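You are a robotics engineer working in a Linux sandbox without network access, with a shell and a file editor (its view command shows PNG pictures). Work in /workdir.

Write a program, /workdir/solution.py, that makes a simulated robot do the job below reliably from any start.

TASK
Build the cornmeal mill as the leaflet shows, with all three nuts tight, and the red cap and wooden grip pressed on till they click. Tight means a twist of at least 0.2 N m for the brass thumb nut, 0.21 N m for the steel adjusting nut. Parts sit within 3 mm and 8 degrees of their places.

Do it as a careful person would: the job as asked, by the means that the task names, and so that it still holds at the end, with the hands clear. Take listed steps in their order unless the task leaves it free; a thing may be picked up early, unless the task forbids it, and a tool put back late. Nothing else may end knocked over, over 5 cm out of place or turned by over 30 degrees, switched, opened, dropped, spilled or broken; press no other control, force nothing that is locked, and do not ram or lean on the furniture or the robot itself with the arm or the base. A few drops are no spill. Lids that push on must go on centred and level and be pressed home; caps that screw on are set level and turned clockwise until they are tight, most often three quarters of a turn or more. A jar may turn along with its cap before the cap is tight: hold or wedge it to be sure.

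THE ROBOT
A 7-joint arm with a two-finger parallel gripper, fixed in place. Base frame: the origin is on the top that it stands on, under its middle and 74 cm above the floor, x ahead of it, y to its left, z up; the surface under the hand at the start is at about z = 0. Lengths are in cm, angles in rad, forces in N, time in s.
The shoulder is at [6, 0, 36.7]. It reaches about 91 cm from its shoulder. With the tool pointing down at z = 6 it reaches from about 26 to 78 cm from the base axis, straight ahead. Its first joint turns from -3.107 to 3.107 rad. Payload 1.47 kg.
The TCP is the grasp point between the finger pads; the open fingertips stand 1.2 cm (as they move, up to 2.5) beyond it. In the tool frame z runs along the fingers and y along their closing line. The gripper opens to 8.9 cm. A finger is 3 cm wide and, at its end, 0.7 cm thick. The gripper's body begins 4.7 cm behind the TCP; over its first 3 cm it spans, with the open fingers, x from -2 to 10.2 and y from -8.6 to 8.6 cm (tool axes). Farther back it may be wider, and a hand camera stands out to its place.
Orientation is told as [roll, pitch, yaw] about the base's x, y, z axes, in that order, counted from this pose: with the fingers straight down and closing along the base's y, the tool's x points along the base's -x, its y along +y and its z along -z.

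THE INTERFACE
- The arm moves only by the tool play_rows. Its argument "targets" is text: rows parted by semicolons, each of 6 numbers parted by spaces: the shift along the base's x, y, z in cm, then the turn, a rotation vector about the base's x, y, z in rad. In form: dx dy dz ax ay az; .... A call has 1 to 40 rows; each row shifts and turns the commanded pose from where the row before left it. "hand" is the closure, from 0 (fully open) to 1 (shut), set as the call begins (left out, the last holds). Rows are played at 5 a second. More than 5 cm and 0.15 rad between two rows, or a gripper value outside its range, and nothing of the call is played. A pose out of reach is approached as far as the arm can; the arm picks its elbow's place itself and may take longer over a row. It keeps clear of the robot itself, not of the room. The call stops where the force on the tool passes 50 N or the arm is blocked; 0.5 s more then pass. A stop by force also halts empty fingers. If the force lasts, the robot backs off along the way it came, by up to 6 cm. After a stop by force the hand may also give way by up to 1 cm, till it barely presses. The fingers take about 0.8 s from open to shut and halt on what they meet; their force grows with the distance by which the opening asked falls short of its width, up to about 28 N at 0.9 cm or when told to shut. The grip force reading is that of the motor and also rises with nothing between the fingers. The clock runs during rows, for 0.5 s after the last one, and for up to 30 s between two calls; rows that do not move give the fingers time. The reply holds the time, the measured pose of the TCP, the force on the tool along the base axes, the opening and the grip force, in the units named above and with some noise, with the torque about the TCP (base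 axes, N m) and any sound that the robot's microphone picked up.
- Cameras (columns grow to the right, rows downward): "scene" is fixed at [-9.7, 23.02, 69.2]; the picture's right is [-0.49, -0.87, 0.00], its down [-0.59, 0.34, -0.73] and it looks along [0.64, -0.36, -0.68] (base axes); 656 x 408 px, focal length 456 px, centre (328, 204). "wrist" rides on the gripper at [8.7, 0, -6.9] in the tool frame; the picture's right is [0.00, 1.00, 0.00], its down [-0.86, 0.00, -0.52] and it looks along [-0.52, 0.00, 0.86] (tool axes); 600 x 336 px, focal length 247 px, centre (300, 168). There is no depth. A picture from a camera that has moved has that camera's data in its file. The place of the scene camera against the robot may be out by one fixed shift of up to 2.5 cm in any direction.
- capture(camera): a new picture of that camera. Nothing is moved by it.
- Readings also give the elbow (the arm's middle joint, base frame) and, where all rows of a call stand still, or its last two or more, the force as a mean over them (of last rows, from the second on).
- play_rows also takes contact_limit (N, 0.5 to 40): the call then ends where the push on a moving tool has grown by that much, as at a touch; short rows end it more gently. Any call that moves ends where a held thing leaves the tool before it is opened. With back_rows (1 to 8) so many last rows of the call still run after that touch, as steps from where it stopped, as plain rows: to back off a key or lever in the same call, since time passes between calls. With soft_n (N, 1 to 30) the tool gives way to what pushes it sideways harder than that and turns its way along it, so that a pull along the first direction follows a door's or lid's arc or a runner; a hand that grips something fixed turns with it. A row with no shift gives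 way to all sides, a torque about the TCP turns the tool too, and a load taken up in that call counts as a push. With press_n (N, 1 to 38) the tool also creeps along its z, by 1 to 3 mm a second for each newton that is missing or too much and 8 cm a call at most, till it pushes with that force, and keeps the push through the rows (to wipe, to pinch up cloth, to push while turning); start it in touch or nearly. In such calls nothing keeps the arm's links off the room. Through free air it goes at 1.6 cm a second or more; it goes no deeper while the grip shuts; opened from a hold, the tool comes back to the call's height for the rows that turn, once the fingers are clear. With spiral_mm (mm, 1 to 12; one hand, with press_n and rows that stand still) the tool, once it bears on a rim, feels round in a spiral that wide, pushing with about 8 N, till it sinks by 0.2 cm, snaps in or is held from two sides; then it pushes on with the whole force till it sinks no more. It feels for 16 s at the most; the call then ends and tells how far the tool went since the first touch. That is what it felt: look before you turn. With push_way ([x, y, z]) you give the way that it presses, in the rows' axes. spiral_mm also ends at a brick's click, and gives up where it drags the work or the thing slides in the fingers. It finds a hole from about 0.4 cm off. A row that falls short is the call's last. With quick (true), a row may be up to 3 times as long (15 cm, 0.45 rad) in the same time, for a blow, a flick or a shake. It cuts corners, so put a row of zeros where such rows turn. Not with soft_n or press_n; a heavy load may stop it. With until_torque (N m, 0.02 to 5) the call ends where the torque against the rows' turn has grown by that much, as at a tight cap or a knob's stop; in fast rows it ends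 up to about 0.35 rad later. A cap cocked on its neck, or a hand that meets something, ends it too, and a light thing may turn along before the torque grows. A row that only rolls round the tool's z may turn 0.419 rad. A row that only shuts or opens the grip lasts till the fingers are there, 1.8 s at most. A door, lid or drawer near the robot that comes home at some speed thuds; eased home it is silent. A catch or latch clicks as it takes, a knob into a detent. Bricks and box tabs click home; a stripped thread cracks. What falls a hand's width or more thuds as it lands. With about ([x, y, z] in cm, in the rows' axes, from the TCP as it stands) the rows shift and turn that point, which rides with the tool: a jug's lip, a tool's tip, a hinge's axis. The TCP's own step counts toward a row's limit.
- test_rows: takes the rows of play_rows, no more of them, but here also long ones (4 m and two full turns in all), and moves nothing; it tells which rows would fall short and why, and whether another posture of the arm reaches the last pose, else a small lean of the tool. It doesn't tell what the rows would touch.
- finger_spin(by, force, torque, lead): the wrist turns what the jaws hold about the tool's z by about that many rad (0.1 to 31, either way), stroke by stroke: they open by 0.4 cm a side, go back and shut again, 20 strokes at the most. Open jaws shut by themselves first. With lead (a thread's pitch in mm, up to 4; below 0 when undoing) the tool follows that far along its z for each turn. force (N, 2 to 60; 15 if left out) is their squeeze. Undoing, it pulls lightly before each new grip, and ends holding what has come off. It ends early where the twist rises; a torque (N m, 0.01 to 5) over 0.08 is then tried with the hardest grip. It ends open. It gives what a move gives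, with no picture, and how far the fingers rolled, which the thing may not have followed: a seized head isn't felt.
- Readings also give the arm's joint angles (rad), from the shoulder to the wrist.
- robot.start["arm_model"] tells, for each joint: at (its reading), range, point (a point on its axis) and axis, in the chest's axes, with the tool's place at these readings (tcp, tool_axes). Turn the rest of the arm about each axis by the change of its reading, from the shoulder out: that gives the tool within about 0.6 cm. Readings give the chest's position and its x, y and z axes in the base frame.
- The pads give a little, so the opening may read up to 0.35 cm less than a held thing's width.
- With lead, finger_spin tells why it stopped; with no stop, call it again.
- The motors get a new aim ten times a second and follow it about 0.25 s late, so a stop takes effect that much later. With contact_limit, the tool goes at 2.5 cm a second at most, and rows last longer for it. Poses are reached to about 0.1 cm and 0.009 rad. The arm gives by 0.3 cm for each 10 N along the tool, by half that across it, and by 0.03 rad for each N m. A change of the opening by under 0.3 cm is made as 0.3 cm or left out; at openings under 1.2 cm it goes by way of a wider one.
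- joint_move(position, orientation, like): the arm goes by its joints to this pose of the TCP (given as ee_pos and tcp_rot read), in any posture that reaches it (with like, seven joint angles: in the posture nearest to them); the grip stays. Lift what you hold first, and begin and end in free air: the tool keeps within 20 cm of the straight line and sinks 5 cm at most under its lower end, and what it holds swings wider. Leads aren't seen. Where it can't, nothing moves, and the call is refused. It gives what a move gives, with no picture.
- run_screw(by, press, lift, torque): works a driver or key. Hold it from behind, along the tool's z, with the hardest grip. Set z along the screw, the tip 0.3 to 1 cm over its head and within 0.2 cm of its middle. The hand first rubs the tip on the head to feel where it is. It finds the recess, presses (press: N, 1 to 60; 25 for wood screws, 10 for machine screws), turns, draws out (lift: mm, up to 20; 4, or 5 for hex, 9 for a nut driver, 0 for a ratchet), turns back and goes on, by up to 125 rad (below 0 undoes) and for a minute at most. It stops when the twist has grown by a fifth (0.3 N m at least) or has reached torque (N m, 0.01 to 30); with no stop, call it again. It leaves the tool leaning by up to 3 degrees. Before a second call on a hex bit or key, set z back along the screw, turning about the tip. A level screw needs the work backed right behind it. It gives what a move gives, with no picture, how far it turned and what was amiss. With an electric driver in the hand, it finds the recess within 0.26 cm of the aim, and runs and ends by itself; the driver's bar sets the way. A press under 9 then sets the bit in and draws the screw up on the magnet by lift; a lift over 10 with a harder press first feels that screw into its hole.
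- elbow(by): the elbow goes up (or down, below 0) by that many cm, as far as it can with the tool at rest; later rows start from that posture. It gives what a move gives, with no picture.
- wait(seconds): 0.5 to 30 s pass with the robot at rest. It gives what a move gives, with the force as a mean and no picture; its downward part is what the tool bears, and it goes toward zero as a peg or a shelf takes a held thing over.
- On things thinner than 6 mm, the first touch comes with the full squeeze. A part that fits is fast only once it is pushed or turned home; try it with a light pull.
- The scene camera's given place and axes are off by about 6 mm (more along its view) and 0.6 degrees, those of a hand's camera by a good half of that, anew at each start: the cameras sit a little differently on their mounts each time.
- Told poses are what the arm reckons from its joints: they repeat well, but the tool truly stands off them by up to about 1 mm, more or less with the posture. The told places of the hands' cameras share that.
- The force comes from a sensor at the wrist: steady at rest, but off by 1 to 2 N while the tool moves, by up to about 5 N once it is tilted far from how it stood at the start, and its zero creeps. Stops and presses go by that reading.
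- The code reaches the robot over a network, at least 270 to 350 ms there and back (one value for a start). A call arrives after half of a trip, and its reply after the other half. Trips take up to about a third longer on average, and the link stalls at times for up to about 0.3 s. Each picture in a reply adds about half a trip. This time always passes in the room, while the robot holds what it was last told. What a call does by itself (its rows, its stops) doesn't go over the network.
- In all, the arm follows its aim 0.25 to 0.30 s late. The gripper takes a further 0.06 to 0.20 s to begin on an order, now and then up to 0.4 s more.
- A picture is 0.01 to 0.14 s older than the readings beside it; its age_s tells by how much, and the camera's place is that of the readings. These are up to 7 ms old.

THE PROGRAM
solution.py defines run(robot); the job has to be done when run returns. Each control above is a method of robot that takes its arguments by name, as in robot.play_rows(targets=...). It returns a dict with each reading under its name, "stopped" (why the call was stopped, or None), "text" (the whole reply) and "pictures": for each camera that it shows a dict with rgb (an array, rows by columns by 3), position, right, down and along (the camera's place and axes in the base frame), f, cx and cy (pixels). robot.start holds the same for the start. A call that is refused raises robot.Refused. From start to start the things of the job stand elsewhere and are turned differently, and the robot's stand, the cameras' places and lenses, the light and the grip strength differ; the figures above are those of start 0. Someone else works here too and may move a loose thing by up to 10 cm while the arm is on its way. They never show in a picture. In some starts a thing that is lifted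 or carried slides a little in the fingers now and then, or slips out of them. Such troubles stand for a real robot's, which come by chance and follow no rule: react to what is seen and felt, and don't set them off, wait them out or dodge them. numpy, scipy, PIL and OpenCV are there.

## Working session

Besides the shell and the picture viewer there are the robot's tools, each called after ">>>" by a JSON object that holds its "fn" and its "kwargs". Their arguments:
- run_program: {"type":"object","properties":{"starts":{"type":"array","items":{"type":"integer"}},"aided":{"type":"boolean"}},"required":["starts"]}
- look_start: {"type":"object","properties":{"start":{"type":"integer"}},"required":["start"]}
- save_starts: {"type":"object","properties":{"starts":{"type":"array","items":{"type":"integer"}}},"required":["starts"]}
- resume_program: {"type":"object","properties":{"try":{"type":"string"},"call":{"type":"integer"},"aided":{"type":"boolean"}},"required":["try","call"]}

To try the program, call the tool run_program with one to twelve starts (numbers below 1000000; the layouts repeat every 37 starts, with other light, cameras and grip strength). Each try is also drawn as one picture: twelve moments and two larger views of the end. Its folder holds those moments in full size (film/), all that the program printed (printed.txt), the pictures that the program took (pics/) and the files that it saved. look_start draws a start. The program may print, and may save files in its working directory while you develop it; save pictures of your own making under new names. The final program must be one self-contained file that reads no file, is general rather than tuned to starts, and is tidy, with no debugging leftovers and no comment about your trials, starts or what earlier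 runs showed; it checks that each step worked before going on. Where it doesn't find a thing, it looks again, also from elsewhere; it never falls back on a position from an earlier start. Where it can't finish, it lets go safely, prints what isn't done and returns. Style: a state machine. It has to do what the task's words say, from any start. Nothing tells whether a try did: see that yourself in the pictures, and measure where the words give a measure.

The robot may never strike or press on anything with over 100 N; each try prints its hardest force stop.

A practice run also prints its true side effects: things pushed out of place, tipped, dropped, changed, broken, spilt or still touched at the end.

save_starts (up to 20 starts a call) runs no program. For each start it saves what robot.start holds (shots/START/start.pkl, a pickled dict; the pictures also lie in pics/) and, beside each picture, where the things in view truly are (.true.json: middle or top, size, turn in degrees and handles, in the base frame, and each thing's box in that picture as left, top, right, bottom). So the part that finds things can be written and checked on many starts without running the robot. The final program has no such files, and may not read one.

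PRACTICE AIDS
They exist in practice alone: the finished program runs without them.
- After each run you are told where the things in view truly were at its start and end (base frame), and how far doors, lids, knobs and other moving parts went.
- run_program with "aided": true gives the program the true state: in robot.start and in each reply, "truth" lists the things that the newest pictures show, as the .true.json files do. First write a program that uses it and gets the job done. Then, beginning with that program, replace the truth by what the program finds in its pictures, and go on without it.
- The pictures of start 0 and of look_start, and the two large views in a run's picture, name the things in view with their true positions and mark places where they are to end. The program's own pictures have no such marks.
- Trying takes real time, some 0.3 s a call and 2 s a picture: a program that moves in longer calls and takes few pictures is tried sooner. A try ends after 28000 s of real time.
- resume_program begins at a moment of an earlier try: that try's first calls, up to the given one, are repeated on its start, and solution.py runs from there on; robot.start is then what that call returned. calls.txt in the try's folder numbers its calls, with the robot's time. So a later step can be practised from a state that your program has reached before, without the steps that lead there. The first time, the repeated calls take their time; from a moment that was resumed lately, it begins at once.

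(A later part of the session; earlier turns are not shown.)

```bash
cd /workdir && cat src/c_models.py; cat runs/053_start20/printed.txt; ls runs/053_start20/pics | tr '\n' ' ' | sed 's/[0-9]*_[a-z]*.json //g'
```

```text
# ---------------------------------------------------------------- the robot's own shape (tool frame)

PAD_HALF, FINGER_BACK = 1.5, 1.3
WIDEST = 8.9
CAMERA_PITCH = 0.5433
CAMERA_MOUNT = pose((8.663, 0, -6.957), rot((0, -CAMERA_PITCH, 0)) @ rot((0, 0, PI / 2)))
ARM_AXIS = np.array([6.0, 0.0, 0.0])


def fingertip(opening):
    """How far the fingertips stand beyond the TCP: they swing on links of 5.5 cm."""
    return math.sqrt(5.5 ** 2 - (opening / 2 - 0.9) ** 2) - 3.0


@functools.lru_cache(maxsize=None)
def pads(opening):
    tip, gap = fingertip(opening), opening / 2
    return Shape([block(-PAD_HALF, PAD_HALF, *sorted((side * gap, side * (gap + 0.7))), tip - 3.9, tip)
                  for side in (-1, 1)])


@functools.lru_cache(maxsize=None)
def hand(opening):
    """All of the hand but its pads."""
    tip, gap = fingertip(opening), opening / 2
    reach = np.interp(opening, (0, 2.7, 5.7, WIDEST), (5.0, 6.2, 7.5, 8.6))
    level = np.interp(opening, (0, 2.7, 5.7, WIDEST), (-4.0, -4.3, -5.0, -6.4))
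    palm = [(x * s, y * t, z) for x, y, z in ((2.0, 4.6, -4.7), (2.3, 5.1, -5.6), (3.75, 4.7, -14), (3.75, 3.8, -15))
            for s in (-1, 1) for t in (-1, 1)]
    lens = [(x, y, z) for x in (-1.25, 1.25) for y in (-1.25, 1.25) for z in (-2.5, -0.2)]
    strut = [(x, y, z + t) for x, z in ((3.2, -12.4), (8.4, -8.9)) for y in (-0.5, 0.5) for t in (-0.5, 0.5)]
    pieces = [Hull(palm), Hull(apply(CAMERA_MOUNT, lens)), Hull(strut), block(-5.6, -3, -1.7, 1.7, -11.7, -8.2),
              Round(4.0, -19, -15), block(-1, 1, -5.4, -3, -17.5, -15.4)]
    for side in (-1, 1):
        knuckle = [(gap + 0.1, tip - 3.9), (gap + 1.5, tip - 3.8), (gap + 1.6, tip - 5), (gap * 0.3 + 0.2, -4.9),
                   (gap * 0.3 + 1.8, -5.5)]
        link = [(gap + 1.0, tip - 4.2), (gap + 3.5, tip - 5.3), (reach, level), (reach - 0.4, level - 1),
                (4.5, level - 2.4)]
        pieces += [block(-0.95, 0.95, *sorted((side * (gap + 0.7), side * (gap + FINGER_BACK))), tip - 4.2, tip - 0.95),
                   Hull([(x, side * y, z) for y, z in knuckle for x in (-1.55, 1.55)]),
                   Hull([(x, side * y, z) for y, z in link for x in (-0.7, 0.7)])]
    return Shape(pieces, 0.7)


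def finger_edges(opening):
    """The fingers' outline as the wrist camera sees it."""
    tip, segments = fingertip(opening), []
    for side in (-1, 1):
        face = side * (opening / 2 + 0.02)
        segments += [((1.5, face + side * 0.24, tip - 0.15), (1.5, face + side * 0.58, tip - 0.15)),
                     ((1.2, face, tip - 0.12), (-1.2, face, tip - 0.12)),
                     ((-1.48, face, tip - 0.4), (-1.48, face, tip - 3.0))]
    return Shape([Lines(segments)], 0.12)


# the robot's stand, with the margin that the arm keeps from it by itself
STAND = Shape([Hull([(*corner, z) for inset, z in ((1.1, 4.5), (0, 5.6), (0, 10.7), (1.1, 11.8))
                     for corner in oblong(-13, 14.1 - inset, -14.3 + inset, 24.3 - inset)]),
               Round(11.3, 0, 6), Round(5.6, 10, 42, at=(6, 0)), Round(3.2, 10, 70, at=(0, 16))], 1.0)


# ---------------------------------------------------------------- the things (each in its own frame, foot at z = 0)

class Kind:
    """What a thing looks like: its shape, its colour at the `probes`, and the turn after which it looks the same
    (0 if it is round). It is searched for at places `grid` apart, by its `outline` from above in the pose `rest`."""

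    def __init__(self, name, shape, colour, probes, period=0.0, grid=0.3, rest=np.eye(4)):
        self.name, self.shape, self.colour, self.period, self.grid, self.rest = name, shape, colour, period, grid, rest
        self.probes = apply(rest, probes)
        self.height = float(shape.high[2])
        points, tangents = shape.edges(apply(inv(rest), (0, -1.0, 500.0)))
        points, tangents = apply(rest, points), tangents @ rest[:3, :3].T
        chosen = np.flatnonzero((np.abs(tangents[:, 2]) < 0.95) & (points[:, 2] > 0.05))
        chosen = chosen[(np.arange(min(40, len(chosen))) * 0.618 % 1 * len(chosen)).astype(int)]
        self.outline = points[chosen], tangents[chosen]

    def on_its_side(self, slope):
        """The same thing as it lies with its top end along x, which rises by `slope`."""
        rest = pose(axes=rot((0, PI / 2 - slope, 0))) @ pose((0, 0, -self.height / 2))
        rest[2, 3] -= apply(rest, self.shape.skin)[:, 2].min()
        probes = [(0, 0, share * self.height) for share in (0.2, 0.4, 0.6, 0.8)]
        return Kind(self.name, self.shape, self.colour, probes, 2 * PI, self.grid, rest)


def around(radius, z):
    return [(radius * math.cos(k * PI / 3), radius * math.sin(k * PI / 3), z) for k in range(6)]


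def disc(name, colour, radius, height, bore):
    return Kind(name, Shape([Round(radius, 0, height), Hole(bore, height)], 0.15), colour,
                around((radius + bore) / 2, height))


def tray(name, colour, rim):
    sides = ((-12.5, 12.5, -15.5, -14.8), (-12.5, 12.5, 14.8, 15.5), (-12.5, -11.8, -15.5, 15.5),
             (11.8, 12.5, -15.5, 15.5))
    outline = [((x, -13.5, rim + 0.01), (x, 13.5, rim + 0.01)) for x in (-12.45, 12.45)]
    outline += [((-10.5, y, rim + 0.01), (10.5, y, rim + 0.01)) for y in (-15.45, 15.45)]
    pieces = [block(*side, 0, rim, shown=False) for side in sides]
    shape = Shape(pieces + [Lines(outline)], 0.7)
    probes = [(x, y, TRAY_FLOOR + 0.05) for x in (-10.5, -3.5, 3.5, 10.5) for y in (-13.5, -4.5, 4.5, 13.5)]
    return Kind(name, shape, colour, probes, PI, 1.0)


def on_leaflet(x, up, off=0.0):
    return x, up * math.sin(LEAFLET_LEAN) - off, up * math.cos(LEAFLET_LEAN)


TRAY_FLOOR = 0.4
DECK, APRON, SLOT_TOP, SLOT_MOUTH = 6.18, 1.13, 4.49, -6.5
SPINDLE_TOP, STUD_TOP, STUD_X, DOWEL_X, CRANK_PIN_X = 20.45, 8.4, 7.5, 1.8, 7.5
KNOB_END, RACK_X, RACK_FLOOR = 6.6, 2.5, 0.3
LEAFLET_LEAN, LEAFLET_HALF, LEAFLET_UP = 0.52, 21.7, 31.0

BASE = Kind("mill base", Shape(
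    [block(-9.48, 9.48, -9.98, 6.48, 0.46, APRON), block(-9.48, 9.48, -6.48, 6.48, SLOT_TOP, DECK),
     block(-9.48, -3.46, -6.47, 6.47, APRON, SLOT_TOP), block(3.46, 9.48, -6.47, 6.47, APRON, SLOT_TOP),
     block(-3.5, 3.5, 2.2, 6.48, APRON, SLOT_TOP, shown=False),
     Round(0.38, DECK, SPINDLE_TOP - 0.1, rims=(False, True))]
    + [Hole(0.51, DECK, (x, 0)) for x in (-DOWEL_X, DOWEL_X)]
    + [Round(0.26, DECK, STUD_TOP - 0.04, at=(x, 0), rims=(False, False)) for x in (-STUD_X, STUD_X)], 0.4),
    "dark", [(x, y, DECK) for x in (-8, -4, 4, 8) for y in (-5, 5)] + [(x, -9, APRON) for x in (-7, 7)],
    2 * PI, 0.8)
LEAFLET = Kind("leaflet", Shape(
    [Hull([p for x in (-LEAFLET_HALF, LEAFLET_HALF)
           for p in (on_leaflet(x, 0), on_leaflet(x, LEAFLET_UP), (x, 18, 0))]),
     Lines([(on_leaflet(x, 0, 0.05), on_leaflet(x, LEAFLET_UP, 0.05)) for x in (-LEAFLET_HALF, LEAFLET_HALF)]
           + [(on_leaflet(-LEAFLET_HALF, up, 0.05), on_leaflet(LEAFLET_HALF, up, 0.05))
              for up in (0.1, LEAFLET_UP)])], 1.0),
    "pale", [on_leaflet(x, up, 0.1) for x in (-20, -12.5, -4, 4, 12.5, 20) for up in (1.5, 9.5, 17)],
    2 * PI, 1.5)
WALL = Shape([block(-70, 70, 18.5, 30, 0, 90)], 5.0)
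GREY_TRAY, YELLOW_TRAY = tray("grey tray", "grey", 1.6), tray("yellow tray", "lemon", 1.2)
RACK = Kind("dowel rack", Shape([block(-4.48, 4.48, -1.98, 1.98, 0, 1.2)]
                                + [Hole(0.57, 1.2, (x, 0)) for x in (-RACK_X, RACK_X)], 0.3), "wood",
            [(x, y, 1.2) for x in (-3.8, 0, 3.8) for y in (-1.3, 1.3)], PI, 0.5)
BOX = Kind("scoop box", Shape(
    [block(-3.25, 3.25, -4.15, 4.15, 0, 2.72), Lines(ring_of(oblong(-2.95, 2.95, -3.85, 3.85), 2.72)),
     block(-0.78, 0.78, -6.47, -4.15, 0.55, 2.43)], 0.3),
    "brass", [(0, y, 2.43) for y in (-4.9, -5.4, -5.9)], 2 * PI, 0.5)
DOWEL = Kind("dowel", Shape([Round(0.49, 0.05, 2.94)], 0.12), "grey", [(0, 0, 3.0)])
GLINT = Kind("the bright stripe of a dowel on a dark ground", Shape([Round(0.36, 0.05, 2.94)], 0.12), "grey", [UP])
LOWER = Kind("lower burr", Shape([Round(2.84, 0, 1.79), Hole(0.44, 1.79)]
                                 + [Hole(0.53, 1.79, (x, 0)) for x in (-DOWEL_X, DOWEL_X)]),
             "grey", around(1.0, 1.79), PI)
BEARING = disc("bearing", "bronze", 1.08, 0.85, 0.43)
UPPER = Kind("upper burr", Shape([Round(2.85, 0, 1.6), Round(1.14, 1.6, 7.41), prism(hexagon(0.94), 7.41, 8.62),
                                  Hole(0.43, 8.62)]), "grey", around(2.0, 1.6), PI / 3)
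HOUSING = Kind("housing", Shape(
    [Round(3.68, 0, 4.12), Round(2.59, 4.12, 5.82), Hole(2.19, 5.82), block(-8.78, 8.78, -1.2, 1.2, 0, 0.67)]
    + [Hole(0.35, 0.67, (x, 0)) for x in (-STUD_X, STUD_X)], 0.3), "green", around(3.15, 4.12), PI, 0.5)
THUMB_NUT = Kind("thumb nut", Shape([Round(0.75, 0, 0.62, rims=(True, False)), Round(1.23, 0.62, 1.8),
                                     Hole(0.28, 1.8)], 0.15), "brass", around(0.75, 1.8))
HOPPER = Kind("hopper", Shape([Round(2.14, 0.88, 4.2, top=4.71, rims=(False, True)), Hole(4.28, 4.2),
                               Round(2.1, 0, 0.88, rims=(False, False))], 0.3), "pale", around(3.9, 4.2), grid=0.4)
CRANK = Kind("crank", Shape(
    [Round(1.7, 0, 1.17), Lines(ring_of(hexagon(0.945), 1.17)),
     Hull([(x, y, z) for x in (1.4, 8.5) for y in (-0.77, 0.77) for z in (0, 1.09)],
          [pair for z in (0, 1.09) for pair in ring_of(oblong(1.6, 8.5, -0.77, 0.77), z)[:3]]),
     Round(0.4, 1.09, 3.5, at=(CRANK_PIN_X, 0), rims=(False, True))]),
    "green", [(x, 0, 1.17) for x in (-1.3, 1.5, 3, 4.5, 6)], 2 * PI, 0.5)
SPACER = disc("spacer", "dark", 1.45, 0.85, 0.43)
STEEL_NUT = disc("adjusting nut", "grey", 1.52, 1.39, 0.38)
GRIP = Kind("wooden grip", Shape([Round(1.08, 0, 2.63, rims=(True, False)),
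                                  Round(1.25, 2.63, 3.15, top=1.47, rims=(False, False)),
                                  Round(1.47, 3.15, 4.24, rims=(False, True)),
                                  Round(1.3, 4.24, 4.8, top=0.6, rims=(False, False))], 0.15),
            "wood", around(0.8, 4.5))
CAP = Kind("red cap", Shape([Round(0.86, 0, 1.32), Round(0.75, 1.32, 1.7, top=0.3, rims=(False, False))], 0.12),
           "red", around(0.45, 1.5))
FALLEN = {kind: kind.on_its_side(0.12 if kind is GRIP else 0.0) for kind in (DOWEL, THUMB_NUT, GRIP, CAP)}


class Thing:
    """A thing at a known place."""

    def __init__(self, kind, frame):
        self.kind, self.frame, self.fitted = kind, frame, False

    @property
    def position(self):
        return self.frame[:3, 3]

    def alike(self):
        """The poses that it can be taken to have: a lying dowel is the same from both ends."""
        if self.kind is DOWEL and is_lying(self.frame):
            return [self.frame, self.frame @ pose(DOWEL.height * UP, rot((0, PI, 0)))]
        return [self.frame]


line_up: the crank was not in line
line_up: the crank was not in line
The mill is built.
000_scene.png 000_wrist.png 006_wrist.png 010_wrist.png 013_wrist.png 017_wrist.png 023_wrist.png 028_wrist.png 033_wrist.png 038_wrist.png 043_wrist.png 048_wrist.png 053_wrist.png 057_wrist.png 061_wrist.png 065_wrist.png 070_wrist.png 074_wrist.png 080_wrist.png 086_wrist.png 1009_wrist.png 1015_wrist.png 1018_wrist.png 1023_wrist.png 1031_wrist.png 1058_wrist.png 1061_wrist.png 1066_wrist.png 1073_wrist.png 1078_wrist.png 107_wrist.png 114_wrist.png 117_wrist.png 123_wrist.png 132_wrist.png 179_wrist.png 182_wrist.png 188_wrist.png 196_wrist.png 238_wrist.png 242_wrist.png 247_wrist.png 253_wrist.png 261_wrist.png 268_wrist.png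 274_wrist.png 277_wrist.png 283_wrist.png 296_wrist.png 306_wrist.png 313_wrist.png 316_wrist.png 321_wrist.png 328_wrist.png 343_wrist.png 348_wrist.png 351_wrist.png 356_wrist.png 364_wrist.png 383_wrist.png 389_wrist.png 392_wrist.png 398_wrist.png 409_wrist.png 414_wrist.png 568_wrist.png 571_wrist.png 576_wrist.png 580_wrist.png 589_wrist.png 592_wrist.png 598_wrist.png 606_wrist.png 718_wrist.png 721_wrist.png 726_wrist.png 734_wrist.png 745_wrist.png 751_wrist.png 754_wrist.png 759_wrist.png 768_wrist.png 775_wrist.png 783_wrist.png 788_wrist.png 791_wrist.png 796_wrist.png 803_wrist.png 817_wrist.png 822_wrist.png 825_wrist.png 830_wrist.png 837_wrist.png 847_wrist.png 850_wrist.png 855_wrist.png 863_wrist.png 946_wrist.png 978_wrist.png 
```

```bash
cd /workdir && cat mont.py; cat w1.py; cat vt.py; sed -n 360,420p runs/053_start20/calls.txt | cut -c1-220
```

```text
import cv2,glob,numpy as np,sys,os
def mont(fs,cols=3,out='v/a.png',sc=1,crop=None,flip=False):
    ims=[]
    for f in fs:
        im=cv2.imread(f) if isinstance(f,str) else f
        if crop: im=im[crop[1]:crop[3],crop[0]:crop[2]]
        if flip: im=im[::-1,::-1]
        im=cv2.resize(im,None,fx=sc,fy=sc,interpolation=cv2.INTER_CUBIC if sc>=1 else cv2.INTER_AREA)
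        if isinstance(f,str): cv2.putText(im,os.path.basename(f)[:-4],(3,14),0,.5,(255,0,255),1)
        ims.append(im)
    h=max(i.shape[0] for i in ims); w=max(i.shape[1] for i in ims)
    rows=(len(ims)+cols-1)//cols
    M=np.zeros((rows*h,cols*w,3),np.uint8)
    for i,im in enumerate(ims): M[i//cols*h:i//cols*h+im.shape[0],i%cols*w:i%cols*w+im.shape[1]]=im
    cv2.imwrite(out,M)
exec(open('vt.py').read())
import sys
def tagged(run):
    W,D=loadw(run); V=loadv(D)
    return [(v,t) for v,t in zip(V,D['tags'])]
def crop(view,kind,F,size=380,over=True,pad=1.25):
    uv=view.project(apply(F,kind.shape.skin)); c=(uv.min(0)+uv.max(0))/2; h=max(16,(uv.max(0)-uv.min(0)).max()/2*pad)
    sc=size/(2*h); M=np.array([[sc,0,size/2-sc*(c[0]-.5)-.5],[0,sc,size/2-sc*(c[1]-.5)-.5]])
    im=cv2.warpAffine(view.image[:,:,::-1].clip(0,255).astype(np.uint8),M,(size,size),flags=cv2.INTER_CUBIC)
    if over:
        s=Sighting(view,kind.shape,lambda u:view.back@F); uv,_=s.select(0)
        for p in (uv-c)*sc+size/2-.5: cv2.circle(im,tuple((p*16).astype(int)),18,(255,0,255),-1,cv2.LINE_AA,4)
    return im
def grid(ims,n,path):
    while len(ims)%n: ims.append(np.zeros_like(ims[0]))
    cv2.imwrite(path,np.vstack([np.hstack(ims[i:i+n]) for i in range(0,len(ims),n)]))
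import pickle,glob,time,sys
exec(''.join(open(f).read() for f in sorted(glob.glob('src/[a-g]_*.py'))))
from mont import mont
np.set_printoptions(suppress=True,precision=3,linewidth=150)
def load(s):
    sh,T=pickle.load(open(f'runs/009_start{s}/shots.pkl','rb'))
    return [(t,View(p,o,np.eye(4))) for t,p,o in sh],T
def tframe(t):
    a=np.radians(t['yaw']); F=upright(t['centre'][0],t['centre'][1],t['foot_top_z'][0],a)
    off={'cornmeal mill base':(0,1.75),'meal scoop box':(0,1.15),'green crank':(-3.4,0)}.get(t['name'],(0,0))
    return F@upright(*off)
def draw(view,items,sc=1,box=None):
    im=view.image[:,:,::-1].clip(0,255).astype(np.uint8)
    x0,y0,x1,y1=box or (0,0,600,336)
    im=cv2.resize(im[y0:y1,x0:x1],None,fx=sc,fy=sc,interpolation=cv2.INTER_CUBIC)
    for shape,F in items:
        s=Sighting(view,shape,lambda u:inv(view.camera)@F,bare=not shape.solids); uv,_=s.select(0)
        for p in (uv-[x0,y0])*sc-.5: cv2.circle(im,tuple((p*16).astype(int)),13,(255,0,255),-1,cv2.LINE_AA,4)
    return im
def gridpts(g,z=0):
    x,y=np.meshgrid(np.arange(0,95,g),np.arange(-60,62,g)); P=np.c_[x.ravel(),y.ravel(),np.full(x.size,z)]
    return P[np.hypot(P[:,0]-6,P[:,1])<92]
NAMES={'cornmeal mill base':BASE,'meal scoop box':BOX,'steel dowel':DOWEL,'lower grinding burr':LOWER,'bronze bearing':BEARING,'upper grinding burr':UPPER,'green burr housing':HOUSING,'cream hopper':HOPPER,'green crank':CRANK,'black spacer':SPACER,'brass thumb nut':THUMB_NUT,'steel adjusting nut':STEEL_NUT,'red spindle cap':CAP,'wooden crank grip':GRIP,'mill leaflet':LEAFLET,'speckled enamel tray':GREY_TRAY,'pale yellow enamel tray':YELLOW_TRAY}
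def err(kind,F,T):
    c=[tframe(t) for t in T if NAMES.get(t['name']) is kind]
    if kind is LEAFLET: c=[f@upright(0,-9.65) for f in c]
    if kind is RACK:
        d=[tframe(t)[:3,3] for t in T if 'dowel' in t['name']]; c=[upright(*(d[0]+d[1])/2,math.atan2(*(d[1]-d[0])[1::-1]))]
    if not c: return 99,0
    G=min(c,key=lambda G:norm(G[:2,3]-F[:2,3]))
    return round(norm(G[:2,3]-F[:2,3]),2), round(math.degrees(wrap(yaw_of(F)-yaw_of(G),kind.period))) if kind.period else 0
KINDS={k.name:k for k in list(NAMES.values())+[RACK]}
def loadw(d):
    D=pickle.load(open(f'runs/{d}/survey.pkl','rb')); W=World(); W.things=[Thing(KINDS[n],F) for n,F in D['world']]
    return W,D
def loadv(D): return [View(p,o,D['cor']) for p,o in D['pics']]
def loads(path):
    S=pickle.load(open('runs/'+path+'.pkl','rb')); W=World()
    for n,F,f in S['things']: W.things.append(Thing(KINDS[n],F)); W.things[-1].fitted=f
    K=Kinematics.__new__(Kinematics); K.__dict__=S['kin']
    return S,W,K,Planner(Pilot(None,K,W))
360 664.9 s play_rows
361 666.2 s wait
362 666.6 s capture
363 668.0 s play_rows
364 669.5 s play_rows
365 672.2 s play_rows
366 673.5 s wait
367 674.0 s capture
368 677.4 s play_rows
369 679.4 s play_rows
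370 680.5 s play_rows
371 681.7 s play_rows
372 683.7 s play_rows
373 685.9 s play_rows
374 688.3 s play_rows
375 690.0 s play_rows
376 691.2 s play_rows
377 693.3 s play_rows
378 695.1 s play_rows
379 697.4 s play_rows
380 699.1 s play_rows
381 700.2 s play_rows
382 702.2 s play_rows
383 704.0 s play_rows
384 705.9 s play_rows
385 707.6 s play_rows
386 708.7 s play_rows
387 710.7 s play_rows
388 712.4 s play_rows
389 714.3 s play_rows
390 716.0 s play_rows
391 717.2 s play_rows
392 719.4 s play_rows
393 721.1 s play_rows
394 723.1 s play_rows
395 724.7 s play_rows
396 725.8 s play_rows
397 728.0 s play_rows
398 729.6 s play_rows
399 731.9 s play_rows
400 733.5 s play_rows
401 734.6 s play_rows
402 736.6 s play_rows
403 738.3 s play_rows
404 740.5 s play_rows
405 742.2 s play_rows
406 743.2 s play_rows
407 745.3 s play_rows
408 747.0 s play_rows
409 749.6 s play_rows
410 751.2 s play_rows
411 752.3 s play_rows
412 754.3 s play_rows
413 756.0 s play_rows
414 758.0 s play_rows
415 759.9 s play_rows
416 761.0 s play_rows
417 763.0 s play_rows
418 764.6 s play_rows
419 766.6 s play_rows
420 768.3 s play_rows
```

```bash
cd /workdir && python3 -c "
from PIL import Image, ImageDraw
ns=[383,389,392,398,409,414,568,571,576]
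W=Image.new('RGB',(1800,336*3))
for i,n in enumerate(ns):
    im=Image.open(f'runs/053_start20/pics/{n:03d}_wrist.png').convert('RGB'); ImageDraw.Draw(im).text((5,5),str(n),fill='red')
    W.paste(im,(600*(i%3),336*(i//3)))
W.save('v.png')"
```

```text
(no output)
```

View /workdir/v.png

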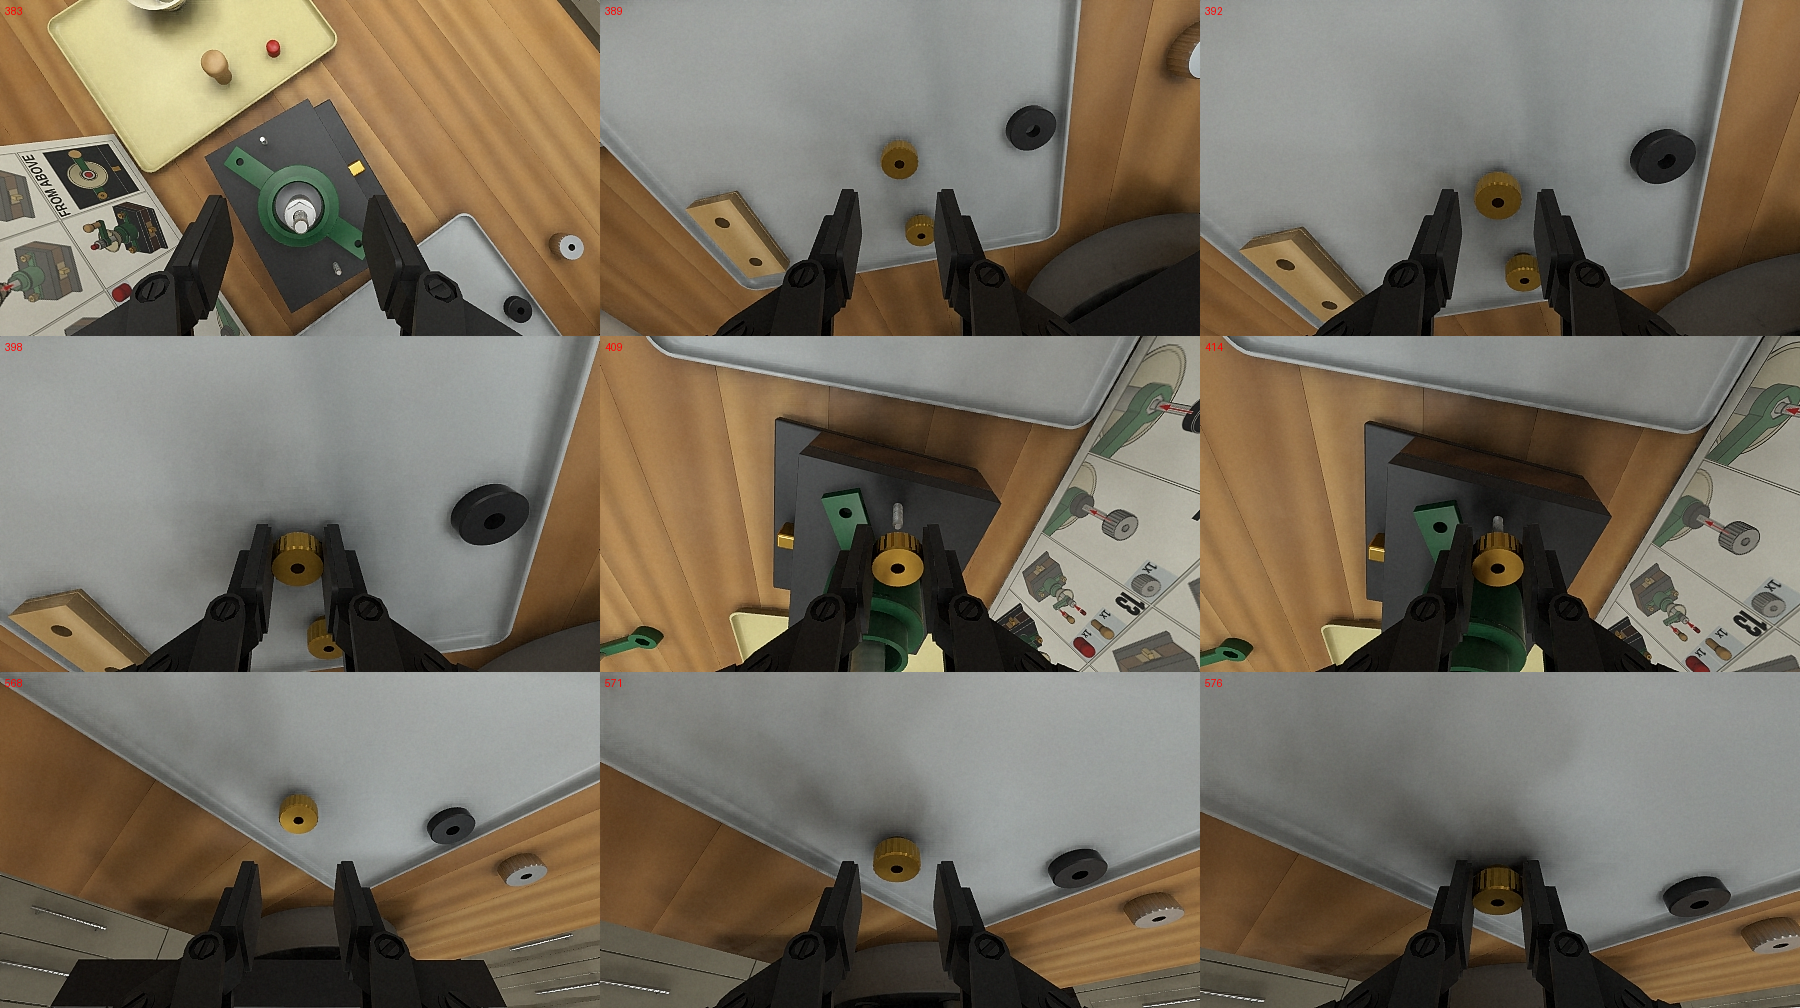

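```bash
cd /workdir && python3 -c "
from PIL import Image, ImageDraw
ns=[343,348,351,356,364,383]
W=Image.new('RGB',(1800,336*2))
for i,n in enumerate(ns):
    im=Image.open(f'runs/053_start20/pics/{n:03d}_wrist.png').convert('RGB'); ImageDraw.Draw(im).text((5,5),str(n),fill='red')
    W.paste(im,(600*(i%3),336*(i//3)))
W.save('v.png')"; cat runs/053_start20/pics/364_wrist.json; grep -n capture runs/053_start20/calls.txt | sed -n 38,50p; ls runs/053_start20
```

```text
{"position": [52.8, -15.03, 39.61], "right": [-0.9865, -0.164, -0.0005], "down": [-0.1637, 0.9851, -0.053], "along": [0.0091, -0.0522, -0.9986], "f": 247.0, "cx": 300.0, "cy": 168.0, "age_s": 0.043}265:265 492.4 s capture
271:271 502.6 s capture
274:274 506.2 s capture
279:279 514.8 s capture
285:285 524.1 s capture
299:299 554.9 s capture
304:304 566.0 s capture
307:307 570.5 s capture
312:312 577.8 s capture
319:319 590.3 s capture
337:337 625.9 s capture
343:343 636.2 s capture
346:346 640.6 s capture
calls.txt
film
film.png
pics
printed.txt
solution.py
```

View /workdir/v.png

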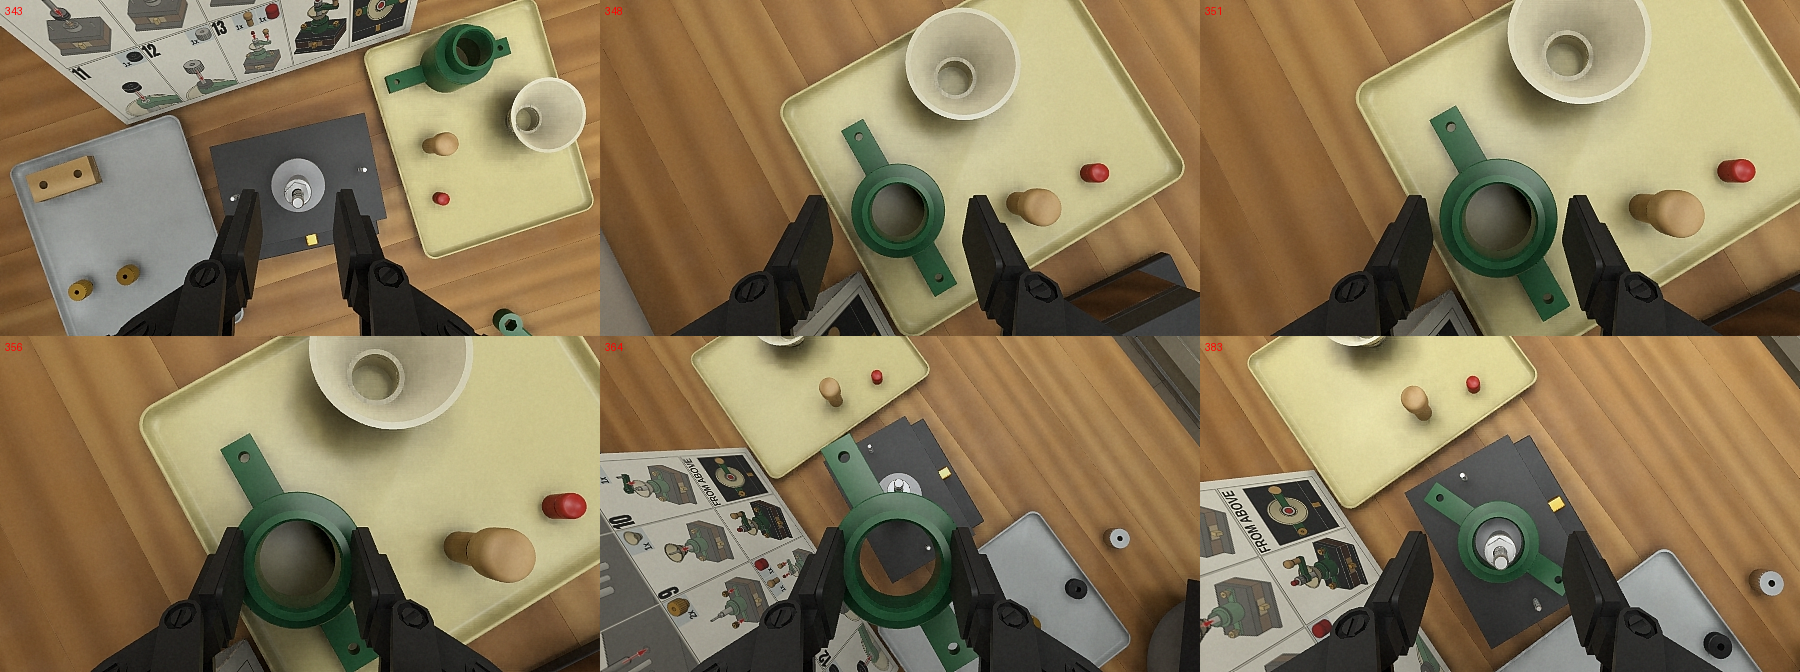

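```bash
cd /workdir && sed -n 335,368p runs/053_start20/calls.txt | tr '\n' ';'; cat src/f_arm.py
```

```text
335 624.3 s play_rows;336 625.6 s wait;337 625.9 s capture;338 628.7 s play_rows;339 630.3 s play_rows;340 632.2 s joint_move;341 634.5 s play_rows;342 635.9 s wait;343 636.2 s capture;344 638.9 s play_rows;345 640.2 s wait;346 640.6 s capture;347 642.1 s play_rows;348 644.3 s play_rows;349 646.4 s play_rows;350 647.8 s wait;351 648.1 s capture;352 650.4 s play_rows;353 652.5 s play_rows;354 655.0 s joint_move;355 656.9 s joint_move;356 658.7 s joint_move;357 660.5 s joint_move;358 662.2 s joint_move;359 663.9 s joint_move;360 664.9 s play_rows;361 666.2 s wait;362 666.6 s capture;363 668.0 s play_rows;364 669.5 s play_rows;365 672.2 s play_rows;366 673.5 s wait;367 674.0 s capture;368 677.4 s play_rows;# ---------------------------------------------------------------- the arm

DOWNWARD = np.diag([-1.0, 1.0, -1.0])
TOOL_GIVE = np.diag([0.015, 0.015, 0.03])
JOINT_GIVE = np.diag(0.01 / np.array([1500, 1500, 1000, 1000, 1000, 800, 800]))
FELL_SHORT = "out of reach, approached as far as the arm can"
REFUSED = "refused"
EASY = np.array([PI, PI, 0, PI, 0, PI, 2.2])
HANDY_WRIST = 2.7


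class Setback(Exception):
    """A step did not go as meant. `retry` names the state that takes it up."""

    def __init__(self, reason, retry="recover"):
        super().__init__(reason)
        self.retry = retry


def hand_axes(yaw, tilt=0.0, roll=0.0):
    """The tool's axes. At yaw 0 the camera is on the -x side; a positive tilt raises it over the fingers."""
    return rot((0, 0, yaw)) @ rot((0, tilt, 0)) @ rot((roll, 0, 0)) @ DOWNWARD


def bearing(point):
    return math.atan2(point[1] - ARM_AXIS[1], point[0] - ARM_AXIS[0])


class Kinematics:
    """The arm's joints, from the model that the robot tells."""

    def __init__(self, start):
        model, chest = start["arm_model"], np.array(start["chest position"])
        self.rest, self.limits = np.array(model["at"]), np.array(model["range"]).T
        self.points, self.axes = np.array(model["point"]) + chest, np.array(model["axis"], float)
        self.axes /= np.linalg.norm(self.axes, axis=1)[:, None]
        self.tool = pose(model["tcp"] + chest, Rotation.from_matrix(np.array(model["tool_axes"]).T).as_matrix())

    def forward(self, joints):
        """The tool's pose, and a point on each joint's axis with its direction."""
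        turn, shift, points, axes = np.eye(3), np.zeros(3), np.empty((7, 3)), np.empty((7, 3))
        for k, change in enumerate(joints - self.rest):
            points[k], axes[k] = turn @ self.points[k] + shift, turn @ self.axes[k]
            turn = turn @ rot(self.axes[k] * change)
            shift = points[k] - turn @ self.points[k]
        return pose(shift, turn) @ self.tool, points, axes

    def solve(self, target, seed=None, wrist=2.95):
        """Joint angles for a pose, well inside their ranges and with the elbow upright; None if there are none.
        The last joint keeps within `wrist`."""
        heading = bearing(target[:3, 3] - 24 * target[:3, 2])
        if seed is None:
            seed = (heading, 0.3, 0, 1.4, 0, 0.9, wrap(heading - math.atan2(-target[0, 1], target[1, 1]) - PI))
        joints = np.array(seed, float)
        for _ in range(40):
            tool, points, axes = self.forward(joints)
            error = np.r_[(target[:3, 3] - tool[:3, 3]) / 30, rotvec(target[:3, :3] @ tool[:3, :3].T)]
            slopes = np.vstack([np.cross(axes, tool[:3, 3] - points).T / 30, axes.T])
            pull = (np.clip(joints, -EASY, EASY) - joints) * (0, 0, 0.3, 0.6, 0.15, 0, 0.6)
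            damping = np.eye(6) * (1e-5 + 0.05 * error @ error)
            change = pull + slopes.T @ np.linalg.solve(slopes @ slopes.T + damping, error - slopes @ pull)
            if np.abs(change).max() < 4e-3 and np.abs(error).max() < 1e-3:
                break
            joints += change * min(1.0, 0.5 / np.abs(change).max())
            joints[:6] = np.clip(joints[:6], self.limits[0, :6] + 0.08, self.limits[1, :6] - 0.08)
            joints[6] = wrap(joints[6])
        return joints if np.abs(error).max() < 2e-3 and joints[3] > 0.55 and abs(joints[6]) < wrist else None

    def give(self, joints):
        """The matrix that tells how far a force moves the fingertips: a push from below also moves them outward."""
        tool, points, axes = self.forward(joints)
        levers = np.cross(axes, apply(tool, (0, 0, 2)) - points)
        return levers.T @ JOINT_GIVE @ levers + tool[:3, :3] @ TOOL_GIVE @ tool[:3, :3].T

    def links(self, joints):
        """The tool's pose, and the middles of balls of 5 cm radius that cover the forearm and the wrist."""
        tool, points, axes = self.forward(joints)
        forearm = points[5] - np.arange(0, 36, 3.0)[:, None] * axes[4]
        wrist = tool[:3, 3] - np.array([[21.0], [24.0], [27.0]]) * tool[:3, 2]
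        return tool, np.vstack([forearm, wrist, (points[5] + wrist[1]) / 2])


class Arm:
    """The robot's controls, in terms of poses. `aim` is the commanded pose, about which the tool wanders a little."""

    def __init__(self, robot):
        self.robot, self.reading, self.kinematics = robot, robot.start, Kinematics(robot.start)
        self.aim, self.correction, self.clicks = self.tool, np.eye(4), 0

    @property
    def tool(self):
        return pose(self.reading["ee_pos"], hand_axes(*self.reading["tcp_rot"][::-1]))

    @property
    def joints(self):
        return np.array(self.reading["joint angles"])

    @property
    def opening(self):
        return self.reading["opening"]

    @property
    def force(self):
        return np.array(self.reading["wrist_force"])

    @property
    def twist(self):
        return self.reading["moment"][2]

    def call(self, control, **arguments):
        """Works one of the robot's controls; tells why it was stopped or refused, if it was."""
        try:
            self.reading = getattr(self.robot, control)(**arguments)
        except self.robot.Refused as refusal:
            return f"{REFUSED}: {refusal}"
        self.clicks += "snap" in str(self.reading.get("heard"))
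        return self.reading["stopped"] or self.reading.get(FELL_SHORT)

    def play(self, rows, **options):
        """Plays up to 40 rows that lie on one line; tells why they were stopped, if they were."""
        text = ";".join(" ".join(f"{value:.5f}" for value in row) for row in rows)
        stopped = self.call("play_rows", targets=text, **options)
        whole, tool = np.sum(rows, 0), self.tool
        for part in (slice(0, 3), slice(3, 6)) if stopped else ():
            got = change_to(self.aim, tool)[part] @ whole[part] / max(1e-12, whole[part] @ whole[part])
            whole[part] *= np.clip(got, -0.5, 1.2)
        self.aim = nudged(self.aim, whole)
        unloaded = shifted(tool, -self.kinematics.give(self.joints) @ self.force)
        slack = change_to(self.aim, unloaded)
        if "now the measured one" in self.reading["text"] or norm(slack[:3]) > 2.5 or norm(slack[3:]) > 0.15:
            self.aim = tool
        elif "press_n" in options:
            self.aim = unloaded
        return stopped

    def line(self, target, step=2.0, turn=0.12, **options):
        whole = change_to(self.aim, target)
        count = min(40, max(1, math.ceil(max(norm(whole[:3]) / step, norm(whole[3:]) / turn))))
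        return self.play([whole / count] * count, **options)

    def shift(self, shift, step=2.0, **options):
        return self.line(shifted(self.aim, shift), step, **options)

    def press(self, place, most, floor, idle):
        """Pushes down along the upright line through `place`, by stages, till the tool has sunk to the height
        `floor`, something clicks, or it sinks no more under the force `most`. `idle` is the force reading without a
        touch."""
        clicks = self.clicks
        for _ in range(40):
            height, felt, give = self.tool[2, 3], self.force - idle, self.kinematics.give(self.joints)
            more = min(4.0, most - felt[2])
            target = shifted(place, -give @ np.r_[0.6 * felt[:2], max(0.0, felt[2]) + more])
            target[2, 3] = self.aim[2, 3] - more * give[2, 2]
            stopped = self.line(target, 0.08)
            rests = more < 2 and self.tool[2, 3] > height - 0.015
            if stopped or rests or self.clicks > clicks or self.tool[2, 3] < floor:
                break

    def turn(self, angle, step=0.4, sink=0.0, **options):
        """Turns the tool about the upright through it, counter-clockwise, as it sinks by `sink`."""
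        count = min(40, max(1, math.ceil(abs(angle) / step)))
        return self.play([np.array([0, 0, -sink, 0, 0, angle]) / count] * count, **options)

    def swing(self, target, joints):
        """Moves to a pose by the joints or, where the robot finds no such way, warily along the straight line."""
        angles = Rotation.from_matrix(target[:3, :3] @ DOWNWARD).as_euler("xyz")
        stopped = self.call("joint_move", position=target[:3, 3].tolist(), orientation=angles.tolist(),
                            like=joints.tolist())
        if stopped and stopped.startswith(REFUSED):
            return self.line(target, 3.0, contact_limit=10)
        self.aim = self.tool if stopped else target
        return stopped

    def unwind(self):
        """Turns the wrist away from its limit, and sets the elbow upright."""
        if abs(self.joints[2]) > 0.5:
            self.turn(math.copysign(1.8, self.joints[6]))
            self.call("elbow", by=25)

    def grip(self, opening):
        self.play([np.zeros(6)] * 4, hand=float(np.clip(1 - opening / WIDEST, 0, 1)))

    def rest(self, seconds=0.5):
        self.call("wait", seconds=seconds)

    def look(self):
        self.rest()
        return View(self.robot.capture(camera="wrist")["pictures"]["wrist"], self.opening, self.correction)


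class Pilot:
    """Keeps the arm clear of things. `load` is the held thing's shape with its pose in the tool's frame."""

    def __init__(self, arm, kinematics, world):
        self.arm, self.kinematics, self.world = arm, kinematics, world

    def obstacles(self, but=()):
        found = [(thing.kind.shape, thing.frame) for thing in self.world.things if thing not in but]
        return found + [(STAND, np.eye(4))] + [(WALL, thing.frame) for thing in self.world.all(LEAFLET)]

    @staticmethod
    def room(bodies, obstacles, cap=3.0, table=True):
        """The least gap, up to `cap`, between the bodies and the obstacles or the table."""
        for shape, frame in bodies:
            if table:
                cap = min(cap, float((shape.skin @ frame[2, :3]).min() + frame[2, 3]))
            for other, other_frame in obstacles:
                cap = gap(shape, frame, other, other_frame, cap)
                if cap < 0:
                    return cap
        return cap

    def arm_room(self, joints, obstacles, cap=3.0):
        balls = self.kinematics.links(joints)[1]
        return min(shape.distance(apply(inv(frame), balls), cap + 5) for shape, frame in obstacles
                   if shape is not STAND) - 5 if len(obstacles) > 1 else cap

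    def room_at(self, joints, opening, load, obstacles, cap=3.0, tool=None):
        tool = self.kinematics.forward(joints)[0] if tool is None else tool
        bodies = [(pads(opening), tool), (hand(opening), tool)] + ([(load[0], tool @ load[1])] if load else [])
        return min(self.room(bodies, obstacles, cap), self.arm_room(joints, obstacles, cap))

    def waypoints(self, first, second, level):
        """Postures from one posture to another, by the joints; with `level`, such that what is held stays upright."""
        kinematics, change = self.kinematics, second - first
        legs = math.ceil(max(abs(change[0]) / 1.2, np.abs(change).max() / (0.7 if level else 3.2), 0.1))
        postures = [first + change * leg / legs for leg in range(legs + 1)]
        ends = [kinematics.forward(joints)[0] for joints in (first, second)]
        for leg in range(1, legs if level else 1):
            tool = kinematics.forward(postures[leg])[0]
            turn = tool[:3, :3] @ ends[0][:3, :3].T
            axes = rot((0, 0, math.atan2(turn[1, 0] - turn[0, 1], turn[0, 0] + turn[1, 1]))) @ ends[0][:3, :3]
            place = (*tool[:2, 3], max(tool[2, 3], min(end[2, 3] for end in ends)))
            better = kinematics.solve(pose(place, axes), postures[leg])
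            if better is not None and np.abs(better - postures[leg]).max() < 0.9:
                postures[leg] = better
        return postures

    def route(self, start, goal, opening, load=None, but=()):
        """Postures that lead clear of all things from over one posture to over another, as low as can be; or None."""
        obstacles, forward = self.obstacles(but), self.kinematics.forward
        ends = [self.room_at(joints, opening, load, obstacles) for joints in (start, goal)]

        def clear(first, second, margin, straight=False):
            tool, shift = forward(first)[0], forward(second)[0][:3, 3] - forward(first)[0][:3, 3]
            count = int(max(norm(shift) / 1.5, np.abs(second - first).max() / 0.07)) + 2
            return all(self.room_at(first + share * (second - first), opening, load, obstacles, margin + 0.1,
                                    shifted(tool, share * shift) if straight else None) > margin
                       for share in np.arange(1, count + 1) * 0.618 % 1)

        def climb(joints, height):
            """Postures that lead up to a height: straight up, and then inward where the arm's reach ends."""
            tool = forward(joints)[0]
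            rise, inward = height - tool[2, 3], -rot((0, 0, bearing(tool[:3, 3])))[:, 0]
            if rise < 1:
                return [joints]
            for way in (0, 4, 8, 12, -4, -8):
                for seed in (joints, None):
                    top = self.kinematics.solve(shifted(tool, rise * UP + way * inward), seed)
                    if top is not None:
                        below = (self.kinematics.solve(shifted(tool, up * UP), joints) for up in np.arange(rise, 0, -3))
                        return [next((each for each in below if each is not None), joints), top] if way else [top]
            return None

        lowest = min(forward(joints)[0][2, 3] for joints in (start, goal))
        for height in lowest + np.arange(0, 40, 3.0):
            up, down = climb(start, height), climb(goal, height)
            if up is None or down is None:
                continue
            postures = up + self.waypoints(up[-1], down[-1], load is not None)[1:-1] + down[::-1]
            if (all(clear(*leg, 2.0) for leg in zip(postures, postures[1:]))
                    and (up[0] is start or clear(start, up[0], min(0.6, ends[0] - 0.2), True))
                    and (down[0] is goal or clear(down[0], goal, min(0.6, ends[1] - 0.2), True))):
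                return postures
        return None

    def travel(self, target, load=None, but=(), joints=None):
        """Takes the tool to a pose: straight up, across by the joints and straight down."""
        arm, forward = self.arm, self.kinematics.forward
        goal = self.kinematics.solve(target) if joints is None else joints
        for _ in range(3):
            start = arm.joints
            postures = None if goal is None else self.route(start, goal, round(arm.opening, 1), load, but)
            if postures is None:
                raise Setback("there is no clear way")
            stopped = postures[0] is not start and arm.line(forward(postures[0])[0], 3.0)
            if stopped or np.abs(arm.joints - postures[0]).max() < 0.3:
                break
        for posture in postures[1:]:
            stopped = stopped or arm.swing(forward(posture)[0], posture)
        stopped = stopped or (postures[-1] is not goal and arm.line(target, 3.0))
        if stopped:
            raise Setback(f"the arm was stopped on its way ({stopped})")

    def viewpoint(self, point, distance, twist=0.0, tilt=0.5, roll=0.0, aside=0.0, above=0.0):
        """A pose, with its posture, from which the camera looks at a point; or None if it is not free."""
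        axes = hand_axes(bearing(point) + PI + twist, tilt, roll)
        mount = axes @ CAMERA_MOUNT[:3]
        target = pose(point - mount @ [aside, -above, distance, 1], axes)
        joints = self.kinematics.solve(target, wrist=HANDY_WRIST)
        if joints is None or self.room_at(joints, WIDEST, None, self.obstacles()) < 2.5:
            return None
        return target, joints
```

```bash
cd /workdir && sed -n 368,392p runs/053_start20/calls.txt | tr '\n' ';'; echo; grep -n capture runs/053_start20/calls.txt | sed -n 50,58p | tr '\n' ';'; ls runs/053_start20/film; cat dev_tail.py; cat build.sh
```

```text
368 677.4 s play_rows;369 679.4 s play_rows;370 680.5 s play_rows;371 681.7 s play_rows;372 683.7 s play_rows;373 685.9 s play_rows;374 688.3 s play_rows;375 690.0 s play_rows;376 691.2 s play_rows;377 693.3 s play_rows;378 695.1 s play_rows;379 697.4 s play_rows;380 699.1 s play_rows;381 700.2 s play_rows;382 702.2 s play_rows;383 704.0 s play_rows;384 705.9 s play_rows;385 707.6 s play_rows;386 708.7 s play_rows;387 710.7 s play_rows;388 712.4 s play_rows;389 714.3 s play_rows;390 716.0 s play_rows;391 717.2 s play_rows;392 719.4 s play_rows;
346:346 640.6 s capture;351:351 648.1 s capture;362:362 666.6 s capture;367:367 674.0 s capture;514:514 940.8 s capture;517:517 945.2 s capture;522:522 952.7 s capture;526:526 958.5 s capture;535:535 974.1 s capture;00_0s.png
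01_48s.png
02_115s.png
03_185s.png
04_288s.png
05_446s.png
06_681s.png
07_840s.png
08_1036s.png
09_1283s.png
10_1583s.png
11_1879s.png


def hook(job,state):
    job.arm.robot.job=job; job.arm.robot.state=state
    if state=='choose' or state in DEV.get('save',()):
        th=job.world.things
        pickle.dump(dict(state=state,things=[(t.kind.name,t.frame,t.fitted) for t in th],cor=job.arm.correction,kin=job.pilot.kinematics.__dict__,done=job.done,
            thing=th.index(job.thing) if job.thing in th else None,held=job.held,seat=job.seat,proud=job.proud,origin=job.origin,joints=job.arm.joints,plan=job.plan and (job.plan.grasp.__dict__,job.plan.poses,job.plan.then,job.plan.stroke),aim=job.arm.aim),open(f'st_{job.arm.robot.n}.pkl','wb'))
        print('saved',job.arm.robot.n,'cpu',round(time.process_time()))
    if state=='choose' and job.done>=DEV.get('until',99) or state in DEV.get('halt',()): raise Done()
    if state in('insert','release','screw','park') and job.held is not None: print('true hold',job.arm.robot.hold_error(job))
class Done(Exception): pass
def run(robot):
    robot=Spy(robot); state='survey'
    if DEV.get('resume'):
        S=pickle.load(open(DEV['resume'],'rb')); robot.n=int(DEV['resume'].split('st_')[-1][:-4])
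        global Kinematics
        K=Kinematics.__new__(Kinematics); K.__dict__=S['kin']; Kinematics=lambda s:K
        job=Job(robot); job.arm.rest()
        kinds={k.name:k for k in globals().values() if isinstance(k,Kind)}
        for n,F,f in S['things']:
            job.world.things.append(Thing(kinds[n],F)); job.world.things[-1].fitted=f
        job.arm.correction=S["cor"]; job.arm.aim=job.arm.tool if DEV.get("fresh") else S.get("aim",job.arm.aim); job.done=S['done']; state=S['state']; job.held=S['held']; job.seat=S["seat"]; job.proud=S.get("proud"); job.origin=S.get("origin")
        if S['thing'] is not None: job.thing=job.world.things[S['thing']]
        if S['plan']:
            g=Grasp.__new__(Grasp); g.__dict__=S['plan'][0]; job.plan=Plan(g,*S['plan'][1:])
    else: job=Job(robot)
    robot.job=job
    try:
        if 'experiment' in globals(): experiment(job)
        else: job.run(state)
    except Done: pass
    except Exception:
        print(traceback.format_exc(limit=-3)); DEV["save"]=("end",); hook(job,"end")
    print('cpu',round(time.process_time()))
    pickle.dump(dict(pics=robot.pics,tags=robot.tags,truth=list(robot.truth.values()),now=robot.now,world=[(t.kind.name,t.frame) for t in job.world.things],cor=job.arm.correction,start={k:v for k,v in robot.start.items() if k!='pictures'}),open('survey.pkl','wb'))
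#!/bin/bash
# usage: build.sh final | build.sh "dict(until=3,resume='...')" [experiment.py]
cd /workdir
if [ "$1" = final ]; then cat src/[a-i]_*.py | grep -v '#D$' > solution.py
else (echo "import os; os.environ['OPENBLAS_NUM_THREADS']=os.environ['OMP_NUM_THREADS']='1'"; cat src/[a-i]_*.py dev_spy.py dev_tail.py $2; echo "DEV=${1:-dict()}") > solution.py; fi
python3 -m py_compile solution.py
```

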